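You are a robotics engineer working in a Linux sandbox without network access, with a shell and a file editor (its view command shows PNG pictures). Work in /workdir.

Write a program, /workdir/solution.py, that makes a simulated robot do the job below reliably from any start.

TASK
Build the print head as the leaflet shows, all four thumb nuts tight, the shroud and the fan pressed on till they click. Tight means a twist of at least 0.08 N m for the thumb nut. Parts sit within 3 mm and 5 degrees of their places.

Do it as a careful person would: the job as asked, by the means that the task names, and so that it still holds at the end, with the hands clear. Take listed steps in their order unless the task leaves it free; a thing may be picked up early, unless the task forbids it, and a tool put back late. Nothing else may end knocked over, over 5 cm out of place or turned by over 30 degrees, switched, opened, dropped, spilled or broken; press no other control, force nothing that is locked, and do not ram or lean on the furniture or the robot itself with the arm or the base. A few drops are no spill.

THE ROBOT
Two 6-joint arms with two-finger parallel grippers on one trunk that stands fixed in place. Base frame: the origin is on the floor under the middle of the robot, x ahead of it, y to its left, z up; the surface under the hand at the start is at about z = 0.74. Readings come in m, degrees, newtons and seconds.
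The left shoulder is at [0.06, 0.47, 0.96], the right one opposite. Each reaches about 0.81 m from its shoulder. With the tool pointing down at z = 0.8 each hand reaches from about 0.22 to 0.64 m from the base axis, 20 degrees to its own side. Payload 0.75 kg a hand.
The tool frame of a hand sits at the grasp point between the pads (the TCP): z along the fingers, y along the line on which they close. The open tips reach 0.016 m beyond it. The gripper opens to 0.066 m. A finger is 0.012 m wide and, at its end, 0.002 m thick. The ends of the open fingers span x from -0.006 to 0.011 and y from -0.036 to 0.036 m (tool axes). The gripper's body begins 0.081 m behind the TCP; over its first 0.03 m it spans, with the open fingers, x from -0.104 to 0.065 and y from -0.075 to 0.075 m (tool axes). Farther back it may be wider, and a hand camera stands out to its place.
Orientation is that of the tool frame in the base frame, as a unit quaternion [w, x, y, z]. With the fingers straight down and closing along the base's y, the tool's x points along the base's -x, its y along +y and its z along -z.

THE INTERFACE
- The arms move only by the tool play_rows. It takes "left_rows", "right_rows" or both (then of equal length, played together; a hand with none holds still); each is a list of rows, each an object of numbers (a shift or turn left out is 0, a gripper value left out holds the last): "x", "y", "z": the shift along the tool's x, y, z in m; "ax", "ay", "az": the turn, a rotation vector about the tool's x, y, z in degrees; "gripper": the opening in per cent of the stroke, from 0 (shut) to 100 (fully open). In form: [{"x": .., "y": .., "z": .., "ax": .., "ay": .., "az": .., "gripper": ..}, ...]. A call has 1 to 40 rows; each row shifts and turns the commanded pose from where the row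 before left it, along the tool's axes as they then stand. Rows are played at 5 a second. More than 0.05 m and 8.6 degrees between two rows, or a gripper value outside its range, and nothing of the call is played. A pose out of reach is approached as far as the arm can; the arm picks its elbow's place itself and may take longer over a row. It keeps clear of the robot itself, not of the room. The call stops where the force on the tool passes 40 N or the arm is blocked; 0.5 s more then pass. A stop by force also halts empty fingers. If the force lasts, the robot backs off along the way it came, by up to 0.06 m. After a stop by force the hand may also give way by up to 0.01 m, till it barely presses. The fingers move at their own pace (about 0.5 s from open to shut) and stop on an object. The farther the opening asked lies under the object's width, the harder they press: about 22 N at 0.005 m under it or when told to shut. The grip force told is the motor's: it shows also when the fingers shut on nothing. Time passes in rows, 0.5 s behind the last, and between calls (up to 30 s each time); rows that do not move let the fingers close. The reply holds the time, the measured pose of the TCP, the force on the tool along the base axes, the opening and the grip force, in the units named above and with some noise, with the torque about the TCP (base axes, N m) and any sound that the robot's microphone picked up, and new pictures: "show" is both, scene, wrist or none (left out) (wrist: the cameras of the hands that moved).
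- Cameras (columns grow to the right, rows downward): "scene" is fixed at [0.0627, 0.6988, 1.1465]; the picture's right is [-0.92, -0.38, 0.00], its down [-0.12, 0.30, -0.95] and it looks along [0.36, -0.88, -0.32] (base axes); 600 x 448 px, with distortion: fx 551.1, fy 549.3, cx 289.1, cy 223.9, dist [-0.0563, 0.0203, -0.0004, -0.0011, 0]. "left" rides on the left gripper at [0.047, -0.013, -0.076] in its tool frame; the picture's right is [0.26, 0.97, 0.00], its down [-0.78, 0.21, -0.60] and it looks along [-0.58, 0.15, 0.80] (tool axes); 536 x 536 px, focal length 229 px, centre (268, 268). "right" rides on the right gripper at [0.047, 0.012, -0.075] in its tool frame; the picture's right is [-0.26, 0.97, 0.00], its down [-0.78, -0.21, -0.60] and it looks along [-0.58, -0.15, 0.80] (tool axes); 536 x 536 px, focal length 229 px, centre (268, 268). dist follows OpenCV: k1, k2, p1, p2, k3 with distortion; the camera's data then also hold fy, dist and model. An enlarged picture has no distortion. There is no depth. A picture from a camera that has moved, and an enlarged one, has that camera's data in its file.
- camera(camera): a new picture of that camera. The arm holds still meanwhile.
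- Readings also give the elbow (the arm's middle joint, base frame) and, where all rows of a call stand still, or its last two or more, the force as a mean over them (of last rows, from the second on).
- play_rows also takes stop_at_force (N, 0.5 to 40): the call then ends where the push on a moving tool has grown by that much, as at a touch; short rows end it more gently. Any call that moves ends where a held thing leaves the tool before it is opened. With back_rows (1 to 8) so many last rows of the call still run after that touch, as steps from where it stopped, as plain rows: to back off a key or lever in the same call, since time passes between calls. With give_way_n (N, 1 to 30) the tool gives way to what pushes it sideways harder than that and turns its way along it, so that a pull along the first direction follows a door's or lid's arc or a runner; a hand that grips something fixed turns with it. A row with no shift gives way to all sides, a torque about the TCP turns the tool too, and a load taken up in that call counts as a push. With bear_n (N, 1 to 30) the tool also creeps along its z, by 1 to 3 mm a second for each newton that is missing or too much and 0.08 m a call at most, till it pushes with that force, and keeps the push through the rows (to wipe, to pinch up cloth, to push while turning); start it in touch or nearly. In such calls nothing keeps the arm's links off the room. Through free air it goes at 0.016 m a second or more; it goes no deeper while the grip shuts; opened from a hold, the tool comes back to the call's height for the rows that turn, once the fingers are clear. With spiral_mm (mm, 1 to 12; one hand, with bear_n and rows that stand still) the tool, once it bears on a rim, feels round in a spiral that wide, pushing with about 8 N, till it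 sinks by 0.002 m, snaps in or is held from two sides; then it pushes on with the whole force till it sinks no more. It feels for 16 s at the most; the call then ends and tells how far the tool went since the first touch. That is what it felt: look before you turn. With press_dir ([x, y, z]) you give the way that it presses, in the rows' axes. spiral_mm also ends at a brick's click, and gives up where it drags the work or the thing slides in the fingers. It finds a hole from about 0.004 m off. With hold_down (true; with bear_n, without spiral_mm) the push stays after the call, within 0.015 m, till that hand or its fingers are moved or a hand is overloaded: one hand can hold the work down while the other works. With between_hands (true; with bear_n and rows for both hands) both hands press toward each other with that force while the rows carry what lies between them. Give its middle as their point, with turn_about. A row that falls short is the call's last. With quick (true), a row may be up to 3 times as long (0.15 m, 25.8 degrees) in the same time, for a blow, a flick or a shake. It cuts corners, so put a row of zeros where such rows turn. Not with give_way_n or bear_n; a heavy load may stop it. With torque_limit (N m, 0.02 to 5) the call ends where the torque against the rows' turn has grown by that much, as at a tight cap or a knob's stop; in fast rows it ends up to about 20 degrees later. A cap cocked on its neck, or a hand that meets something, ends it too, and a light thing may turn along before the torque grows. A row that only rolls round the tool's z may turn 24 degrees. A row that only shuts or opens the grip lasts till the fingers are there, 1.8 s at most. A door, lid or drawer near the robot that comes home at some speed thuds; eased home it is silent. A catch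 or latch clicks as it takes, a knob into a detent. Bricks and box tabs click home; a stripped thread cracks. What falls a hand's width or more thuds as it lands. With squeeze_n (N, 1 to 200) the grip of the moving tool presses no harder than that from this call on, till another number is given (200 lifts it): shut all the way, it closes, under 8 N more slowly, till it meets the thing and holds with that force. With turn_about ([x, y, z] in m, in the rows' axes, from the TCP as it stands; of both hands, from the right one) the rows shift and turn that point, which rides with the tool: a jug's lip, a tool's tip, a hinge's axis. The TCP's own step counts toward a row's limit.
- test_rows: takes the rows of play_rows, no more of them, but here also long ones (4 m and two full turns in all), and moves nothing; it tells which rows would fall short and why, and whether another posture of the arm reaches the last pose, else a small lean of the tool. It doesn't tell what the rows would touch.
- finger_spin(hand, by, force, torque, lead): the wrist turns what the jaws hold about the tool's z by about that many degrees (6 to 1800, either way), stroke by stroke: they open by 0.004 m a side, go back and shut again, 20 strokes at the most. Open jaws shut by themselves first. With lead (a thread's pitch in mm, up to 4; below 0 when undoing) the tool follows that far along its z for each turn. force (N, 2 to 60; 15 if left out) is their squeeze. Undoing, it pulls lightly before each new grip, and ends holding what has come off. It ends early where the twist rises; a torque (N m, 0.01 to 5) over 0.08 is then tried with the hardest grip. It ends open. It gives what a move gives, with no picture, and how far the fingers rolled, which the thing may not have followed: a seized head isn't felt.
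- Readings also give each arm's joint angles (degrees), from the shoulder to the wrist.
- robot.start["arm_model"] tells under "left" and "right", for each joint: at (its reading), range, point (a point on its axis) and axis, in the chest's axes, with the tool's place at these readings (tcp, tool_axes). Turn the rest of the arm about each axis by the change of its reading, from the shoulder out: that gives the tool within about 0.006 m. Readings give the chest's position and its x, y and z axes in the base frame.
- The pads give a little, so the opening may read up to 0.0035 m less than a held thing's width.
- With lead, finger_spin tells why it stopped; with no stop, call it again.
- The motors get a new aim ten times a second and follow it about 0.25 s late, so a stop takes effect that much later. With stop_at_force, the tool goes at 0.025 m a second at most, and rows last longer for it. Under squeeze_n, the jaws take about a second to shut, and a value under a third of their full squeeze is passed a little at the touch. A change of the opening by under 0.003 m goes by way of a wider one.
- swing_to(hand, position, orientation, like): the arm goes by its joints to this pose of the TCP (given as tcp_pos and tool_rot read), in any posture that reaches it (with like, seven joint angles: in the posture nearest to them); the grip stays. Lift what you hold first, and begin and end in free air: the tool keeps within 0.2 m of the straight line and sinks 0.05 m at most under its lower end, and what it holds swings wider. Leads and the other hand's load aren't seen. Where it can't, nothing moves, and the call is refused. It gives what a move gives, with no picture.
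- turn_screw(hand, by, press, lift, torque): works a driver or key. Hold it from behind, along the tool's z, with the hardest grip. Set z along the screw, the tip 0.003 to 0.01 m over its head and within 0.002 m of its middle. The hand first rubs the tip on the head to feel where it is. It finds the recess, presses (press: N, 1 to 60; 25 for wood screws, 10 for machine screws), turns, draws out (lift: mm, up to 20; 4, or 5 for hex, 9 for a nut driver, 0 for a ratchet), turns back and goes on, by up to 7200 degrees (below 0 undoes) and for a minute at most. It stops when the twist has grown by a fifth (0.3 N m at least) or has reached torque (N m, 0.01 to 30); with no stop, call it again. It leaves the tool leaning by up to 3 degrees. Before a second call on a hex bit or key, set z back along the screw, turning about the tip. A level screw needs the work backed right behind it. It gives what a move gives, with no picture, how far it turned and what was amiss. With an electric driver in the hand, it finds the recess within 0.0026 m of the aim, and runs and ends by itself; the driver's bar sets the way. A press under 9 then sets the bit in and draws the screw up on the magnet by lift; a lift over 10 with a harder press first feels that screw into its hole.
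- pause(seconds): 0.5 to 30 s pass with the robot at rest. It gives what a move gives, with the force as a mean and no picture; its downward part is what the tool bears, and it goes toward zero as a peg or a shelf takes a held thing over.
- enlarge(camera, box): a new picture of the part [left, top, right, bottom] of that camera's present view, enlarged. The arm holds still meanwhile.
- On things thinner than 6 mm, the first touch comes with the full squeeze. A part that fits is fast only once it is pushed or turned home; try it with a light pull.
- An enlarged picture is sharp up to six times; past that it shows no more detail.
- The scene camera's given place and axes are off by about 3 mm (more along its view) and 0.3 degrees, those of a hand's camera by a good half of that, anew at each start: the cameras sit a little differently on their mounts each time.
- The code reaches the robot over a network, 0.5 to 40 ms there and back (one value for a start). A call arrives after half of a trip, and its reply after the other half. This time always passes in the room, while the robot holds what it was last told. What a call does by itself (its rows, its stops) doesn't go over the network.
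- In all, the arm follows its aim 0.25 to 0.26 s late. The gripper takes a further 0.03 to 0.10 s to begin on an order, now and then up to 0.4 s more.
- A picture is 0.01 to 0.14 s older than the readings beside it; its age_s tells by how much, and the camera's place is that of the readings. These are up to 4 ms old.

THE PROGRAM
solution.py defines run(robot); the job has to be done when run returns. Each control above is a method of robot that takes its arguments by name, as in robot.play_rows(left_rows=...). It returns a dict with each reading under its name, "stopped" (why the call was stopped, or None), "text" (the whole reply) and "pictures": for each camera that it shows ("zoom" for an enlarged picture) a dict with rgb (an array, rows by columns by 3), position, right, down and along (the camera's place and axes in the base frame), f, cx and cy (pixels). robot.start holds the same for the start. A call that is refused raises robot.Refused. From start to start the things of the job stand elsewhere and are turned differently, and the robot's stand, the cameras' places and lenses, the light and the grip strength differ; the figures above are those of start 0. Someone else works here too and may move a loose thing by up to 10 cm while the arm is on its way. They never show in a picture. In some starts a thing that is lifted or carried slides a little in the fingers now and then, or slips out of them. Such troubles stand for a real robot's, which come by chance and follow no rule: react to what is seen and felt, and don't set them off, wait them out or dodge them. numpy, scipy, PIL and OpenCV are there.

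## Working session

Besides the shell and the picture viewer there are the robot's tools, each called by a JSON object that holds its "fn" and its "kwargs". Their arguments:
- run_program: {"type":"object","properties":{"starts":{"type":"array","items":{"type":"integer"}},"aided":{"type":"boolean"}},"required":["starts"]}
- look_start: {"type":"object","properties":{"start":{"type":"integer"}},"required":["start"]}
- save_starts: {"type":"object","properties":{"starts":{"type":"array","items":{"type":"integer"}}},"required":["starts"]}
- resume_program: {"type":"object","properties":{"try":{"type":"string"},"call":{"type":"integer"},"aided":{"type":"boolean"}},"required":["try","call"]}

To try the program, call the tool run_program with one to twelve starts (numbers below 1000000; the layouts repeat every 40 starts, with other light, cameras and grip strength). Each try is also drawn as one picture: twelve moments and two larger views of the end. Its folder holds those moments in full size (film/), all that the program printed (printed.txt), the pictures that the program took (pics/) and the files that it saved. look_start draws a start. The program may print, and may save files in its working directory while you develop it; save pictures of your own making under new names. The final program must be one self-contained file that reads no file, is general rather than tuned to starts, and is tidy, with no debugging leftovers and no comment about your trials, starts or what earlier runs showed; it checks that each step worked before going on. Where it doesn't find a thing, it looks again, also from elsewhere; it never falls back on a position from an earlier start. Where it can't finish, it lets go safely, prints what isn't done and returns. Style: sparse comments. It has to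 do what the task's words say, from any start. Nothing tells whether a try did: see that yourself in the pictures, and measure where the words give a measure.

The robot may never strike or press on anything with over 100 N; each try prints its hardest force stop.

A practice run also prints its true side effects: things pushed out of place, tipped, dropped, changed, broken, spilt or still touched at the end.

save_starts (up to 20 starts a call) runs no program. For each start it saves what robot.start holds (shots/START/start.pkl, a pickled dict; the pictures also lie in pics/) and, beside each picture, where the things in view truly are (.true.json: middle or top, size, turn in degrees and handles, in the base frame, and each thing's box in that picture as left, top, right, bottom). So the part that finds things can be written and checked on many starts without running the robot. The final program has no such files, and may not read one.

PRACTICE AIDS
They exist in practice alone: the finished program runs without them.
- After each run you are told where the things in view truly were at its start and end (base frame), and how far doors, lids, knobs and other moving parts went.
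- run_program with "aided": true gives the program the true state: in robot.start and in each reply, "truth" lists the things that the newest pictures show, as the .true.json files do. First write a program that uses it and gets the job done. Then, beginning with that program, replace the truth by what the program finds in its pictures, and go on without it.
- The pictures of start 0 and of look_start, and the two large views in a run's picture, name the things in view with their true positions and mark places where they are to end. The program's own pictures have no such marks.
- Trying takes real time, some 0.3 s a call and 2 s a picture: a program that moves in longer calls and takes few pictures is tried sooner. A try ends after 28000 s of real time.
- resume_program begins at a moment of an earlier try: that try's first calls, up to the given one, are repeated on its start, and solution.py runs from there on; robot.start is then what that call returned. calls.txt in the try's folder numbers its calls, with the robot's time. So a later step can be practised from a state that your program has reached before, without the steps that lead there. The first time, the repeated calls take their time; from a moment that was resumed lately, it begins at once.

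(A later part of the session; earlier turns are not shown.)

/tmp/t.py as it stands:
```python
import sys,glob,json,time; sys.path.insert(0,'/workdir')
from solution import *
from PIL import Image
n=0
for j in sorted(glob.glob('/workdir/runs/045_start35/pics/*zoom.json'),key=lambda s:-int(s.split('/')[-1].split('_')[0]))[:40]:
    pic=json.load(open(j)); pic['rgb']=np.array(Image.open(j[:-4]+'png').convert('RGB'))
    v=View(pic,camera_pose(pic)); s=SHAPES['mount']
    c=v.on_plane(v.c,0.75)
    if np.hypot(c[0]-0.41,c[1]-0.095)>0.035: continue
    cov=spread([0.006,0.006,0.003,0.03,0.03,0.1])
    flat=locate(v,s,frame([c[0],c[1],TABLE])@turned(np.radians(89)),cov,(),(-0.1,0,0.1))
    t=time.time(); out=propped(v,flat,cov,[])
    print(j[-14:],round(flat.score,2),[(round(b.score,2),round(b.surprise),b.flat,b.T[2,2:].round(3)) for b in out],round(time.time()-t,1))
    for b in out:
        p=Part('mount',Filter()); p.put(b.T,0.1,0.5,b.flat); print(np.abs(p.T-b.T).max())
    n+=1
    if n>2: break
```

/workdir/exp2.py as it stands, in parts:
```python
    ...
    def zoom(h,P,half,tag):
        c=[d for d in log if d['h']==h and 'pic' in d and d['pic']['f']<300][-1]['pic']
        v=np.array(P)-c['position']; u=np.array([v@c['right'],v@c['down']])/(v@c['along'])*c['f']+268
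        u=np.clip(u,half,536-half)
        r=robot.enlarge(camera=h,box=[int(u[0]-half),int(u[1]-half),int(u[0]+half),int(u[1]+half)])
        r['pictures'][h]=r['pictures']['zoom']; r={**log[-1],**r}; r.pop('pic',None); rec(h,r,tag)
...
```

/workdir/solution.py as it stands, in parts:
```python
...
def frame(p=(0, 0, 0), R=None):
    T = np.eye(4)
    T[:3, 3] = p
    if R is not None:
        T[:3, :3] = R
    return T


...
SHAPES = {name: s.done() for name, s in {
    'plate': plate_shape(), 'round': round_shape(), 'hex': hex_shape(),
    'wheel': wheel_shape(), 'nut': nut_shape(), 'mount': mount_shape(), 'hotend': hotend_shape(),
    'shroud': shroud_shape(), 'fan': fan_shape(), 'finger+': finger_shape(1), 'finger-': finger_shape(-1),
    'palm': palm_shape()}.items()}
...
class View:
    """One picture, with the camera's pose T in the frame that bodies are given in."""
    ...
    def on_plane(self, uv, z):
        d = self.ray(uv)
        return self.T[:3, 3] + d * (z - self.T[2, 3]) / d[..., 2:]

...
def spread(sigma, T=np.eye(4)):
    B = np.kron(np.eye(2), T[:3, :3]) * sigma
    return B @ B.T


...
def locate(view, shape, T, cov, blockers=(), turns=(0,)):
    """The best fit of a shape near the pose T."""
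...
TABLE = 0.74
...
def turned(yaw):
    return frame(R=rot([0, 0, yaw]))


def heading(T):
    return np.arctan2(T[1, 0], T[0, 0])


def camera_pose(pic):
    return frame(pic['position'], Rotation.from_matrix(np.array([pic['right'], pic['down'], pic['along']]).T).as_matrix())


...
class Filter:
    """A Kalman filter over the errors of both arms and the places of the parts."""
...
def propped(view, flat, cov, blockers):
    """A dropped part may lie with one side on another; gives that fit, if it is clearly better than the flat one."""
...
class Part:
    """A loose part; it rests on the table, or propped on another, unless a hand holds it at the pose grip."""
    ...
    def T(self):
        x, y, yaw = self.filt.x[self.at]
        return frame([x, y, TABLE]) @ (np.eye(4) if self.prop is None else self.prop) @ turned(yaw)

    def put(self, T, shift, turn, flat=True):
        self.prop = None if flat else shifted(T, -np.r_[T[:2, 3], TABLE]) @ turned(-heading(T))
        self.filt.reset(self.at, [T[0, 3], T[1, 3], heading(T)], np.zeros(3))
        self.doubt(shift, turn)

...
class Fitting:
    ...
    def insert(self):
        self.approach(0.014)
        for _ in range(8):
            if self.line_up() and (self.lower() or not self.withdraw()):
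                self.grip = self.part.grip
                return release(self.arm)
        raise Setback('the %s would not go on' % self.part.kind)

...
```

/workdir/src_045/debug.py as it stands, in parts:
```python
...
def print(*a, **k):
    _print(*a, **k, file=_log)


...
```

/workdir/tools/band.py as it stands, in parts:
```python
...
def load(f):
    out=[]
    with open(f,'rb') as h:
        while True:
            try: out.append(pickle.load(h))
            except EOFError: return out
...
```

```bash
cd /workdir; sed -i 's/    flat=locate.*/    c=v.on_plane(v.c,0.745); flat=max((locate(v,s,frame([c[0]+dx,c[1]+dy,TABLE])@turned(np.radians(89)),cov,(),(-0.1,0,0.1)) for dx in (-0.012,0.012) for dy in (-0.012,0.012)),key=lambda b:b.score); flat.score=max(flat.score,0.26)/' /tmp/t.py; timeout 25 python3 /tmp/t.py
```

```text
/541_zoom.json 0.26 [] 0.0
/520_zoom.json 0.26 [] 0.3
/500_zoom.json 0.26 [] 0.3
```

```bash
cd /workdir; cat > /tmp/t.py <<'EOF'
import sys,glob,json,time; sys.path.insert(0,'/workdir')
from solution import *
from PIL import Image
n=0
for j in sorted(glob.glob('/workdir/runs/045_start35/pics/*zoom.json'),key=lambda s:-int(s.split('/')[-1].split('_')[0]))[:30]:
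    pic=json.load(open(j)); pic['rgb']=np.array(Image.open(j[:-4]+'png').convert('RGB'))
    v=View(pic,camera_pose(pic)); s=SHAPES['mount']
    c=v.on_plane(v.size/2,0.75)
    if np.hypot(c[0]-0.41,c[1]-0.095)>0.04: continue
    cov=spread([0.006,0.006,0.002,0.015,0.015,0.1])
    flat=locate(v,s,frame([c[0],c[1],TABLE])@turned(np.radians(89)),cov,(),(-0.1,0,0.1))
    out=propped(v,flat,cov,[])
    print(j[-14:],c.round(3),round(flat.score,2),[(round(b.score,2),round(b.surprise),b.flat,b.T[2,2:].round(3),round(np.degrees(heading(b.T)))) for b in out])
    for b in out:
        p=Part('mount',Filter()); p.put(b.T,0.1,0.5,b.flat); print(np.abs(p.T-b.T).max())
    n+=1
    if n>4: break
EOF
timeout 20 python3 /tmp/t.py; cmp solution.py final_047.py
```

```text
/541_zoom.json [0.399 0.088 0.75 ] 0.22 []
/529_zoom.json [0.412 0.101 0.75 ] 0.48 [(np.float64(0.88), 2, False, array([0.983, 0.747]), 89)]
2.7755575615628914e-17
/525_zoom.json [0.412 0.102 0.75 ] 0.47 [(np.float64(0.87), 2, False, array([0.983, 0.747]), 88)]
1.1102230246251565e-16
/520_zoom.json [0.4   0.088 0.75 ] 0.2 []
/509_zoom.json [0.411 0.103 0.75 ] 0.42 [(np.float64(0.88), 2, False, array([0.983, 0.747]), 89)]
3.469446951953614e-18
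```

{"fn": "run_program", "kwargs": {"starts": [201,204,208,211,216,219,222,226,230,238]}}

```text
start 201: the program ran to its end; ended at 1087 s after 897 calls; force stops 0; side effects: none; picture: runs/047_start201/film.png
truly, at the start (base frame, m): carriage plate middle [0.467, 0.008, 0.76], turned 114.0 degrees; round spacer middle [0.379, 0.167, 0.744], turned 85.0 degrees; carriage wheel middle [0.361, 0.089, 0.745], turned -123.0 degrees; round spacer middle [0.411, 0.108, 0.744], turned -94.0 degrees; carriage wheel middle [0.29, -0.037, 0.745], turned -162.0 degrees; hex spacer middle [0.358, 0.195, 0.744], turned -4.0 degrees; carriage wheel middle [0.271, -0.16, 0.745], turned 64.0 degrees; hex spacer middle [0.334, 0.296, 0.744], turned -85.0 degrees; carriage wheel middle [0.61, -0.078, 0.745], turned 3.0 degrees; hot end mount middle [0.49, 0.181, 0.753], turned -77.0 degrees; hot end middle [0.594, 0.016, 0.751], turned -47.0 degrees; thumb nut middle [0.318, -0.309, 0.745], turned 37.0 degrees; thumb nut middle [0.604, -0.13, 0.745], turned 118.0 degrees; thumb nut middle [0.372, -0.355, 0.745], turned -133.0 degrees; thumb nut middle [0.544, -0.119, 0.745], turned 18.0 degrees; fan shroud middle [0.596, 0.106, 0.755], turned -151.0 degrees
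truly, at the end (base frame, m): carriage plate middle [0.392, -0.177, 0.76], turned 66.0 degrees; round spacer middle [0.348, -0.201, 0.75], turned -123.0 degrees; carriage wheel middle [0.403, -0.226, 0.76], turned 140.0 degrees; round spacer middle [0.381, -0.128, 0.75], turned -111.0 degrees; carriage wheel middle [0.381, -0.128, 0.76], turned -148.0 degrees; carriage wheel middle [0.348, -0.201, 0.76], turned -114.0 degrees; hex spacer middle [0.436, -0.152, 0.75], turned -172.0 degrees; carriage wheel middle [0.436, -0.153, 0.76], turned -34.0 degrees; hot end mount middle [0.392, -0.177, 0.778], turned 66.0 degrees; hot end middle [0.389, -0.176, 0.784], turned 66.0 degrees; thumb nut middle [0.348, -0.201, 0.779], turned 139.0 degrees; thumb nut middle [0.435, -0.153, 0.779], turned -81.0 degrees; thumb nut middle [0.381, -0.128, 0.779], turned 4.0 degrees; thumb nut middle [0.403, -0.226, 0.779], turned 123.0 degrees; fan shroud middle [0.392, -0.177, 0.789], turned 66.0 degrees; hot end fan middle [0.392, -0.177, 0.804], turned -24.0 degrees
The print head is built.

start 204: the program ran to its end; ended at 573 s after 611 calls; force stops 0; side effects: none; picture: runs/047_start204/film.png
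truly, at the start (base frame, m): carriage plate middle [0.565, -0.232, 0.76], turned 157.0 degrees; round spacer middle [0.414, -0.168, 0.744], turned 70.0 degrees; carriage wheel middle [0.488, 0.099, 0.745], turned 40.0 degrees; round spacer middle [0.413, 0.063, 0.744], turned 15.0 degrees; carriage wheel middle [0.462, -0.068, 0.745], turned -19.0 degrees; hex spacer middle [0.271, 0.023, 0.744], turned -44.0 degrees; carriage wheel middle [0.324, 0.038, 0.745], turned 116.0 degrees; hex spacer middle [0.373, 0.07, 0.744], turned 101.0 degrees; carriage wheel middle [0.395, -0.108, 0.745], turned 92.0 degrees; hot end mount middle [0.535, 0.237, 0.753], turned -41.0 degrees; hot end middle [0.287, 0.216, 0.751], turned -3.0 degrees; thumb nut middle [0.557, -0.122, 0.745], turned 40.0 degrees; thumb nut middle [0.527, -0.073, 0.745], turned 74.0 degrees; thumb nut middle [0.263, -0.018, 0.745], turned 25.0 degrees; thumb nut middle [0.582, 0.012, 0.745], turned -51.0 degrees; fan shroud middle [0.395, -0.399, 0.755], turned -29.0 degrees
truly, at the end (base frame, m): carriage plate middle [0.394, 0.186, 0.76], turned 179.0 degrees; round spacer middle [0.353, 0.157, 0.75], turned 65.0 degrees; carriage wheel middle [0.353, 0.157, 0.76], turned -67.0 degrees; round spacer middle [0.433, 0.155, 0.75], turned 13.0 degrees; carriage wheel middle [0.355, 0.217, 0.76], turned -80.0 degrees; hex spacer middle [0.434, 0.215, 0.75], turned 77.0 degrees; carriage wheel middle [0.433, 0.155, 0.76], turned 144.0 degrees; hex spacer middle [0.354, 0.217, 0.75], turned 29.0 degrees; carriage wheel middle [0.434, 0.215, 0.76], turned -157.0 degrees; hot end mount middle [0.394, 0.186, 0.778], turned 179.0 degrees; hot end middle [0.287, 0.216, 0.751], turned -3.0 degrees;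 thumb nut middle [0.557, -0.122, 0.745], turned 40.0 degrees; thumb nut middle [0.527, -0.073, 0.745], turned 74.0 degrees; thumb nut middle [0.263, -0.018, 0.745], turned 25.0 degrees; thumb nut middle [0.582, 0.012, 0.745], turned -51.0 degrees; fan shroud middle [0.395, -0.399, 0.755], turned -29.0 degrees
Trying again: the mount slipped out.
Stopped: the plate was not found again. Not fitted: mount, nut, nut, nut, nut, hotend, shroud, fan.

start 208: the program ran to its end; ended at 1049 s after 863 calls; force stops 0; side effects: none; picture: runs/047_start208/film.png
truly, at the start (base frame, m): carriage plate middle [0.578, 0.092, 0.76], turned 163.0 degrees; round spacer middle [0.326, -0.092, 0.744], turned -173.0 degrees; carriage wheel middle [0.39, -0.195, 0.745], turned 30.0 degrees; round spacer middle [0.362, -0.075, 0.744], turned -105.0 degrees; carriage wheel middle [0.453, 0.122, 0.745], turned 10.0 degrees; hex spacer middle [0.593, -0.01, 0.744], turned 60.0 degrees; carriage wheel middle [0.62, -0.214, 0.745], turned 162.0 degrees; hex spacer middle [0.652, 0.206, 0.744], turned 163.0 degrees; carriage wheel middle [0.365, 0.119, 0.745], turned -15.0 degrees; hot end mount middle [0.502, 0.246, 0.753], turned -119.0 degrees; hot end middle [0.374, 0.225, 0.751], turned 85.0 degrees; thumb nut middle [0.629, -0.307, 0.745], turned -11.0 degrees; thumb nut middle [0.454, -0.206, 0.745], turned 160.0 degrees; thumb nut middle [0.524, -0.286, 0.745], turned -30.0 degrees; thumb nut middle [0.496, -0.18, 0.745], turned -74.0 degrees; fan shroud middle [0.46, -0.061, 0.755], turned 2.0 degrees
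truly, at the end (base frame, m): carriage plate middle [0.351, -0.034, 0.76], turned 103.0 degrees; round spacer middle [0.33, -0.079, 0.75], turned 47.0 degrees; carriage wheel middle [0.33, -0.079, 0.76], turned -88.0 degrees; round spacer middle [0.313, -0.001, 0.75], turned -92.0 degrees; carriage wheel middle [0.389, -0.066, 0.76], turned 14.0 degrees; carriage wheel middle [0.371, 0.012, 0.76], turned 144.0 degrees; hex spacer middle [0.389, -0.066, 0.75], turned 74.0 degrees; carriage wheel middle [0.313, -0.001, 0.76], turned 164.0 degrees; hot end mount middle [0.351, -0.034, 0.778], turned 103.0 degrees; hot end middle [0.349, -0.034, 0.784], turned 103.0 degrees; thumb nut middle [0.371, 0.012, 0.779], turned 66.0 degrees; thumb nut middle [0.389, -0.066, 0.779], turned -37.0 degrees; thumb nut middle [0.33, -0.079, 0.779], turned 118.0 degrees; thumb nut middle [0.313, -0.001, 0.779], turned 60.0 degrees; fan shroud middle [0.351, -0.034, 0.789], turned -77.0 degrees; hot end fan middle [0.351, -0.034, 0.804], turned -77.0 degrees
Trying again: the nut is not where it was.
The print head is built.

start 211: the program ran to its end; ended at 2449 s after 2252 calls; force stops 0; side effects: none; picture: runs/047_start211/film.png
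truly, at the start (base frame, m): carriage plate middle [0.591, 0.01, 0.76], turned 20.0 degrees; round spacer middle [0.365, -0.013, 0.744], turned 22.0 degrees; carriage wheel middle [0.401, -0.241, 0.745], turned 155.0 degrees; round spacer middle [0.63, 0.113, 0.744], turned 91.0 degrees; carriage wheel middle [0.444, -0.092, 0.745], turned -156.0 degrees; hex spacer middle [0.31, -0.008, 0.744], turned 25.0 degrees; carriage wheel middle [0.311, -0.227, 0.745], turned -45.0 degrees; hex spacer middle [0.333, -0.058, 0.744], turned 101.0 degrees; carriage wheel middle [0.593, -0.265, 0.745], turned -170.0 degrees; hot end mount middle [0.552, 0.245, 0.753], turned 23.0 degrees; hot end middle [0.413, 0.222, 0.751], turned -135.0 degrees; thumb nut middle [0.648, -0.092, 0.745], turned 174.0 degrees; thumb nut middle [0.449, -0.375, 0.745], turned -58.0 degrees; thumb nut middle [0.396, 0.129, 0.745], turned -151.0 degrees; thumb nut middle [0.493, -0.233, 0.745], turned -5.0 degrees; fan shroud middle [0.456, 0.021, 0.755], turned -8.0 degrees
truly, at the end (base frame, m): carriage plate middle [0.34, -0.174, 0.76], turned -78.0 degrees; carriage wheel middle [0.378, -0.207, 0.76], turned 76.0 degrees; round spacer middle [0.378, -0.206, 0.75], turned -47.0 degrees; carriage wheel middle [0.303, -0.141, 0.76], turned -8.0 degrees; hex spacer middle [0.319, -0.219, 0.75], turned -168.0 degrees; carriage wheel middle [0.361, -0.129, 0.76], turned -123.0 degrees; hex spacer middle [0.302, -0.141, 0.75], turned -105.0 degrees; carriage wheel middle [0.319, -0.219, 0.76], turned 67.0 degrees; hot end mount middle [0.34, -0.174, 0.778], turned -78.0 degrees; hot end middle [0.341, -0.174, 0.784], turned -78.0 degrees; thumb nut middle [0.319, -0.219, 0.779], turned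 -41.0 degrees; thumb nut middle [0.361, -0.128, 0.779], turned 30.0 degrees; thumb nut middle [0.303, -0.141, 0.779], turned -62.0 degrees; thumb nut middle [0.378, -0.207, 0.779], turned 78.0 degrees; fan shroud middle [0.371, -0.295, 0.755], turned -127.0 degrees; hot end fan middle [0.46, -0.179, 0.745], turned -99.0 degrees
Trying again: the shroud would not go on.
Trying again: the shroud would not go on.
Trying again: the shroud would not go on.
Trying again: the shroud would not go on.
Trying again: the shroud would not go on.
Trying again: the shroud would not go on.
Trying again: the shroud would not go on.
Trying again: the shroud would not go on.
Stopped: too many setbacks. Not fitted: shroud, fan.

start 216: the program ran to its end; ended at 1146 s after 963 calls; force stops 0; side effects: none; picture: runs/047_start216/film.png
truly, at the start (base frame, m): carriage plate middle [0.526, 0.098, 0.76], turned -93.0 degrees; round spacer middle [0.42, 0.096, 0.744], turned -34.0 degrees; carriage wheel middle [0.366, -0.115, 0.745], turned 113.0 degrees; round spacer middle [0.583, 0.293, 0.744], turned 70.0 degrees; carriage wheel middle [0.656, -0.233, 0.745], turned -162.0 degrees; hex spacer middle [0.451, 0.022, 0.744], turned 62.0 degrees; carriage wheel middle [0.392, 0.023, 0.745], turned -178.0 degrees; hex spacer middle [0.296, 0.402, 0.744], turned -25.0 degrees; carriage wheel middle [0.323, 0.153, 0.745], turned 43.0 degrees; hot end mount middle [0.432, 0.312, 0.753], turned -27.0 degrees; hot end middle [0.529, -0.071, 0.751], turned -109.0 degrees; thumb nut middle [0.56, -0.02, 0.745], turned -101.0 degrees; thumb nut middle [0.642, -0.153, 0.745], turned 78.0 degrees; thumb nut middle [0.425, -0.026, 0.745], turned -119.0 degrees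; thumb nut middle [0.403, 0.132, 0.745], turned -82.0 degrees; fan shroud middle [0.508, -0.291, 0.755], turned -13.0 degrees
truly, at the end (base frame, m): carriage plate middle [0.359, -0.059, 0.76], turned -142.0 degrees; round spacer middle [0.408, -0.058, 0.75], turned -23.0 degrees; carriage wheel middle [0.346, -0.108, 0.76], turned -42.0 degrees; round spacer middle [0.346, -0.107, 0.75], turned -28.0 degrees; carriage wheel middle [0.309, -0.06, 0.76], turned -170.0 degrees; hex spacer middle [0.309, -0.061, 0.75], turned -40.0 degrees; carriage wheel middle [0.409, -0.058, 0.76], turned -127.0 degrees; hex spacer middle [0.371, -0.011, 0.75], turned 141.0 degrees; carriage wheel middle [0.371, -0.011, 0.76], turned -129.0 degrees; hot end mount middle [0.359, -0.06, 0.778], turned -141.0 degrees; hot end middle [0.36, -0.061, 0.784], turned -141.0 degrees; thumb nut middle [0.309, -0.061, 0.779], turned 9.0 degrees; thumb nut middle [0.371, -0.011, 0.779], turned -122.0 degrees; thumb nut middle [0.346, -0.108, 0.779], turned 42.0 degrees; thumb nut middle [0.409, -0.058, 0.779], turned 27.0 degrees; fan shroud middle [0.359, -0.06, 0.789], turned 38.0 degrees
The print head is built.

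start 219: the program ran to its end; ended at 1179 s after 1116 calls; force stops 0; side effects: none; picture: runs/047_start219/film.png
truly, at the start (base frame, m): carriage plate middle [0.466, 0.113, 0.76], turned -166.0 degrees; round spacer middle [0.651, -0.174, 0.744], turned 15.0 degrees; carriage wheel middle [0.438, -0.251, 0.745], turned 116.0 degrees; round spacer middle [0.341, 0.289, 0.744], turned -139.0 degrees; carriage wheel middle [0.482, -0.029, 0.745], turned -90.0 degrees; hex spacer middle [0.589, 0.005, 0.744], turned -170.0 degrees; carriage wheel middle [0.421, -0.023, 0.745], turned -126.0 degrees; hex spacer middle [0.346, 0.105, 0.744], turned -82.0 degrees; carriage wheel middle [0.668, -0.248, 0.745], turned -134.0 degrees; hot end mount middle [0.524, 0.245, 0.753], turned -105.0 degrees; hot end middle [0.328, -0.119, 0.751], turned 164.0 degrees; thumb nut middle [0.374, 0.003, 0.745], turned 140.0 degrees; thumb nut middle [0.421, -0.335, 0.745], turned -26.0 degrees; thumb nut middle [0.331, 0.025, 0.745], turned -23.0 degrees; thumb nut middle [0.647, 0.052, 0.745], turned 110.0 degrees; fan shroud middle [0.402, -0.139, 0.755], turned -119.0 degrees
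truly, at the end (base frame, m): carriage plate middle [0.39, 0.218, 0.76], turned 103.0 degrees; round spacer middle [0.352, 0.25, 0.75], turned -60.0 degrees; carriage wheel middle [0.428, 0.186, 0.76], turned 160.0 degrees; carriage wheel middle [0.352, 0.25, 0.76], turned -167.0 degrees; hex spacer middle [0.41, 0.264, 0.75], turned -122.0 degrees; carriage wheel middle [0.37, 0.172, 0.76], turned -174.0 degrees; carriage wheel middle [0.411, 0.264, 0.76], turned -32.0 degrees; hot end mount middle [0.39, 0.218, 0.778], turned 103.0 degrees; hot end middle [0.389, 0.218, 0.784], turned 103.0 degrees; thumb nut middle [0.352, 0.25, 0.779], turned -71.0 degrees; thumb nut middle [0.37, 0.172, 0.779], turned 87.0 degrees; thumb nut middle [0.411, 0.264, 0.779], turned -77.0 degrees; fan shroud middle [0.39, 0.218, 0.789], turned -77.0 degrees; hot end fan middle [0.39, 0.218, 0.804], turned -167.0 degrees; blue lead middle [0.396, -0.47, 0.743]; guide post middle [0.505, 0.429, 0.776], turned -90.0 degrees
Trying again: the hotend sat askew and needs a fresh grip.
The print head is built.

start 222: the program ran to its end; ended at 992 s after 861 calls; force stops 0; side effects: none; picture: runs/047_start222/film.png
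truly, at the start (base frame, m): carriage plate middle [0.333, 0.136, 0.76], turned -158.0 degrees; round spacer middle [0.578, 0.426, 0.744], turned 159.0 degrees; carriage wheel middle [0.343, -0.061, 0.745], turned 117.0 degrees; round spacer middle [0.491, 0.145, 0.744], turned -161.0 degrees; carriage wheel middle [0.494, -0.111, 0.745], turned -74.0 degrees; hex spacer middle [0.474, 0.291, 0.744], turned 20.0 degrees; carriage wheel middle [0.326, -0.112, 0.745], turned -41.0 degrees; hex spacer middle [0.287, 0.26, 0.744], turned 41.0 degrees; carriage wheel middle [0.285, 0.035, 0.745], turned -157.0 degrees; hot end mount middle [0.573, 0.284, 0.753], turned -154.0 degrees; hot end middle [0.442, 0.384, 0.751], turned 60.0 degrees; thumb nut middle [0.538, 0.073, 0.745], turned 168.0 degrees; thumb nut middle [0.472, 0.056, 0.745], turned 91.0 degrees; thumb nut middle [0.397, -0.01, 0.745], turned -110.0 degrees; thumb nut middle [0.544, -0.06, 0.745], turned 120.0 degrees; fan shroud middle [0.491, -0.026, 0.755], turned 93.0 degrees
truly, at the end (base frame, m): carriage plate middle [0.338, 0.314, 0.76], turned 35.0 degrees; round spacer middle [0.288, 0.316, 0.75], turned -4.0 degrees; carriage wheel middle [0.354, 0.361, 0.76], turned -117.0 degrees; carriage wheel middle [0.388, 0.311, 0.76], turned 65.0 degrees; hex spacer middle [0.388, 0.312, 0.75], turned 95.0 degrees; carriage wheel middle [0.322, 0.266, 0.76], turned -54.0 degrees; hex spacer middle [0.322, 0.266, 0.75], turned -86.0 degrees; carriage wheel middle [0.288, 0.316, 0.76], turned 87.0 degrees; hot end mount middle [0.338, 0.314, 0.778], turned 35.0 degrees; hot end middle [0.337, 0.316, 0.784], turned 35.0 degrees; thumb nut middle [0.322, 0.266, 0.779], turned -158.0 degrees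; thumb nut middle [0.288, 0.316, 0.779], turned 77.0 degrees; thumb nut middle [0.354, 0.361, 0.779], turned -94.0 degrees; thumb nut middle [0.388, 0.312, 0.779], turned -136.0 degrees; fan shroud middle [0.338, 0.314, 0.789], turned 35.0 degrees; hot end fan middle [0.338, 0.314, 0.804], turned 125.0 degrees
Trying again: the shroud is not where it was.
The print head is built.

start 226: the program ran to its end; ended at 1117 s after 878 calls; force stops 0; side effects: none; picture: runs/047_start226/film.png
truly, at the start (base frame, m): carriage plate middle [0.413, 0.086, 0.76], turned -57.0 degrees; round spacer middle [0.409, -0.027, 0.744], turned 173.0 degrees; carriage wheel middle [0.526, -0.028, 0.745], turned 16.0 degrees; round spacer middle [0.449, 0.204, 0.744], turned -107.0 degrees; carriage wheel middle [0.456, -0.042, 0.745], turned 69.0 degrees; hex spacer middle [0.335, 0.259, 0.744], turned 140.0 degrees; carriage wheel middle [0.283, -0.11, 0.745], turned 72.0 degrees; hex spacer middle [0.256, 0.28, 0.744], turned 139.0 degrees; carriage wheel middle [0.608, -0.28, 0.745], turned -57.0 degrees; hot end mount middle [0.534, 0.275, 0.753], turned -93.0 degrees; hot end middle [0.281, 0.011, 0.751], turned -61.0 degrees; thumb nut middle [0.411, -0.081, 0.745], turned -88.0 degrees; thumb nut middle [0.483, -0.319, 0.745], turned -172.0 degrees; thumb nut middle [0.403, 0.261, 0.745], turned 169.0 degrees; thumb nut middle [0.337, -0.056, 0.745], turned -110.0 degrees; fan shroud middle [0.487, -0.157, 0.755], turned 106.0 degrees
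truly, at the end (base frame, m): carriage plate middle [0.385, -0.204, 0.76], turned -125.0 degrees; carriage wheel middle [0.338, -0.22, 0.76], turned 159.0 degrees; carriage wheel middle [0.387, -0.254, 0.76], turned -72.0 degrees; hex spacer middle [0.338, -0.219, 0.75], turned -51.0 degrees; carriage wheel middle [0.433, -0.189, 0.76], turned 37.0 degrees; hex spacer middle [0.384, -0.154, 0.75], turned 115.0 degrees; carriage wheel middle [0.384, -0.155, 0.76], turned -20.0 degrees; hot end mount middle [0.385, -0.205, 0.778], turned -125.0 degrees; hot end middle [0.387, -0.206, 0.784], turned -126.0 degrees; thumb nut middle [0.384, -0.154, 0.779], turned 30.0 degrees; thumb nut middle [0.387, -0.254, 0.779], turned -42.0 degrees; thumb nut middle [0.338, -0.22, 0.779], turned -129.0 degrees; thumb nut middle [0.433, -0.189, 0.779], turned -26.0 degrees; fan shroud middle [0.385, -0.205, 0.789], turned 55.0 degrees; hot end fan middle [0.385, -0.205, 0.804], turned -126.0 degrees; blue lead middle [0.346, -0.42, 0.743]
The print head is built.

start 230: the program ran to its end; ended at 1025 s after 844 calls; force stops 0; side effects: none; picture: runs/047_start230/film.png
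truly, at the start (base frame, m): carriage plate middle [0.467, 0.058, 0.76], turned -93.0 degrees; round spacer middle [0.267, 0.314, 0.744], turned -155.0 degrees; carriage wheel middle [0.605, -0.014, 0.745], turned 37.0 degrees; round spacer middle [0.388, 0.118, 0.744], turned -96.0 degrees; carriage wheel middle [0.571, 0.051, 0.745], turned 44.0 degrees; hex spacer middle [0.294, 0.283, 0.744], turned -96.0 degrees; carriage wheel middle [0.354, -0.052, 0.745], turned 79.0 degrees; hex spacer middle [0.289, 0.17, 0.744], turned -14.0 degrees; carriage wheel middle [0.423, -0.19, 0.745], turned 131.0 degrees; hot end mount middle [0.54, 0.252, 0.753], turned 105.0 degrees; hot end middle [0.323, 0.12, 0.751], turned 94.0 degrees; thumb nut middle [0.257, 0.005, 0.745], turned -20.0 degrees; thumb nut middle [0.61, -0.205, 0.745], turned -102.0 degrees; thumb nut middle [0.531, -0.26, 0.745], turned -136.0 degrees; thumb nut middle [0.338, -0.151, 0.745], turned 147.0 degrees; fan shroud middle [0.512, -0.079, 0.755], turned -102.0 degrees
truly, at the end (base frame, m): carriage plate middle [0.341, -0.018, 0.76], turned -125.0 degrees; carriage wheel middle [0.294, -0.034, 0.76], turned -19.0 degrees; round spacer middle [0.389, -0.002, 0.75], turned -68.0 degrees; carriage wheel middle [0.34, 0.032, 0.76], turned 11.0 degrees; hex spacer middle [0.34, 0.032, 0.75], turned 101.0 degrees; carriage wheel middle [0.389, -0.003, 0.76], turned 47.0 degrees; hex spacer middle [0.294, -0.034, 0.75], turned -96.0 degrees; carriage wheel middle [0.343, -0.068, 0.76], turned 9.0 degrees; hot end mount middle [0.341, -0.018, 0.778], turned -125.0 degrees; hot end middle [0.343, -0.02, 0.784], turned -125.0 degrees; thumb nut middle [0.389, -0.003, 0.779], turned 112.0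 degrees; thumb nut middle [0.294, -0.034, 0.779], turned 94.0 degrees; thumb nut middle [0.34, 0.032, 0.779], turned 50.0 degrees; thumb nut middle [0.343, -0.068, 0.779], turned -59.0 degrees; fan shroud middle [0.341, -0.018, 0.789], turned 55.0 degrees; hot end fan middle [0.341, -0.018, 0.804], turned -125.0 degrees
Trying again: the hotend is not where it was.
The print head is built.

start 238: the program ran to its end; ended at 960 s after 826 calls; force stops 0; side effects: none; picture: runs/047_start238/film.png
truly, at the start (base frame, m): carriage plate middle [0.43, 0.034, 0.76], turned 61.0 degrees; round spacer middle [0.562, 0.125, 0.744], turned -165.0 degrees; carriage wheel middle [0.385, 0.292, 0.745], turned 48.0 degrees; round spacer middle [0.465, 0.192, 0.744], turned 98.0 degrees; carriage wheel middle [0.623, -0.175, 0.745], turned -3.0 degrees; hex spacer middle [0.314, 0.235, 0.744], turned 123.0 degrees; carriage wheel middle [0.457, -0.302, 0.745], turned -79.0 degrees; hex spacer middle [0.276, 0.215, 0.744], turned -116.0 degrees; carriage wheel middle [0.327, -0.07, 0.745], turned -165.0 degrees; hot end mount middle [0.523, 0.286, 0.753], turned 85.0 degrees; hot end middle [0.286, 0.124, 0.751], turned -32.0 degrees; thumb nut middle [0.271, -0.002, 0.745], turned 68.0 degrees; thumb nut middle [0.428, 0.153, 0.745], turned -33.0 degrees; thumb nut middle [0.323, -0.026, 0.745], turned -130.0 degrees; thumb nut middle [0.349, -0.16, 0.745], turned 118.0 degrees; fan shroud middle [0.32, -0.228, 0.755], turned -124.0 degrees
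truly, at the end (base frame, m): carriage plate middle [0.359, 0.074, 0.76], turned 33.0 degrees; carriage wheel middle [0.309, 0.077, 0.76], turned -66.0 degrees; round spacer middle [0.309, 0.077, 0.75], turned -21.0 degrees; carriage wheel middle [0.409, 0.07, 0.76], turned 0.0 degrees; hex spacer middle [0.409, 0.07, 0.75], turned 155.0 degrees; carriage wheel middle [0.342, 0.027, 0.76], turned 155.0 degrees; hex spacer middle [0.342, 0.027, 0.75], turned -160.0 degrees; carriage wheel middle [0.376, 0.121, 0.76], turned -87.0 degrees; hot end mount middle [0.359, 0.074, 0.778], turned 33.0 degrees; hot end middle [0.358, 0.075, 0.784], turned 32.0 degrees; thumb nut middle [0.377, 0.121, 0.779], turned -141.0 degrees; thumb nut middle [0.309, 0.078, 0.779], turned 86.0 degrees; thumb nut middle [0.342, 0.027, 0.779], turned 55.0 degrees; thumb nut middle [0.409, 0.071, 0.779], turned -40.0 degrees; fan shroud middle [0.359, 0.074, 0.789], turned -147.0 degrees; hot end fan middle [0.359, 0.074, 0.804], turned 33.0 degrees
The print head is built.
```

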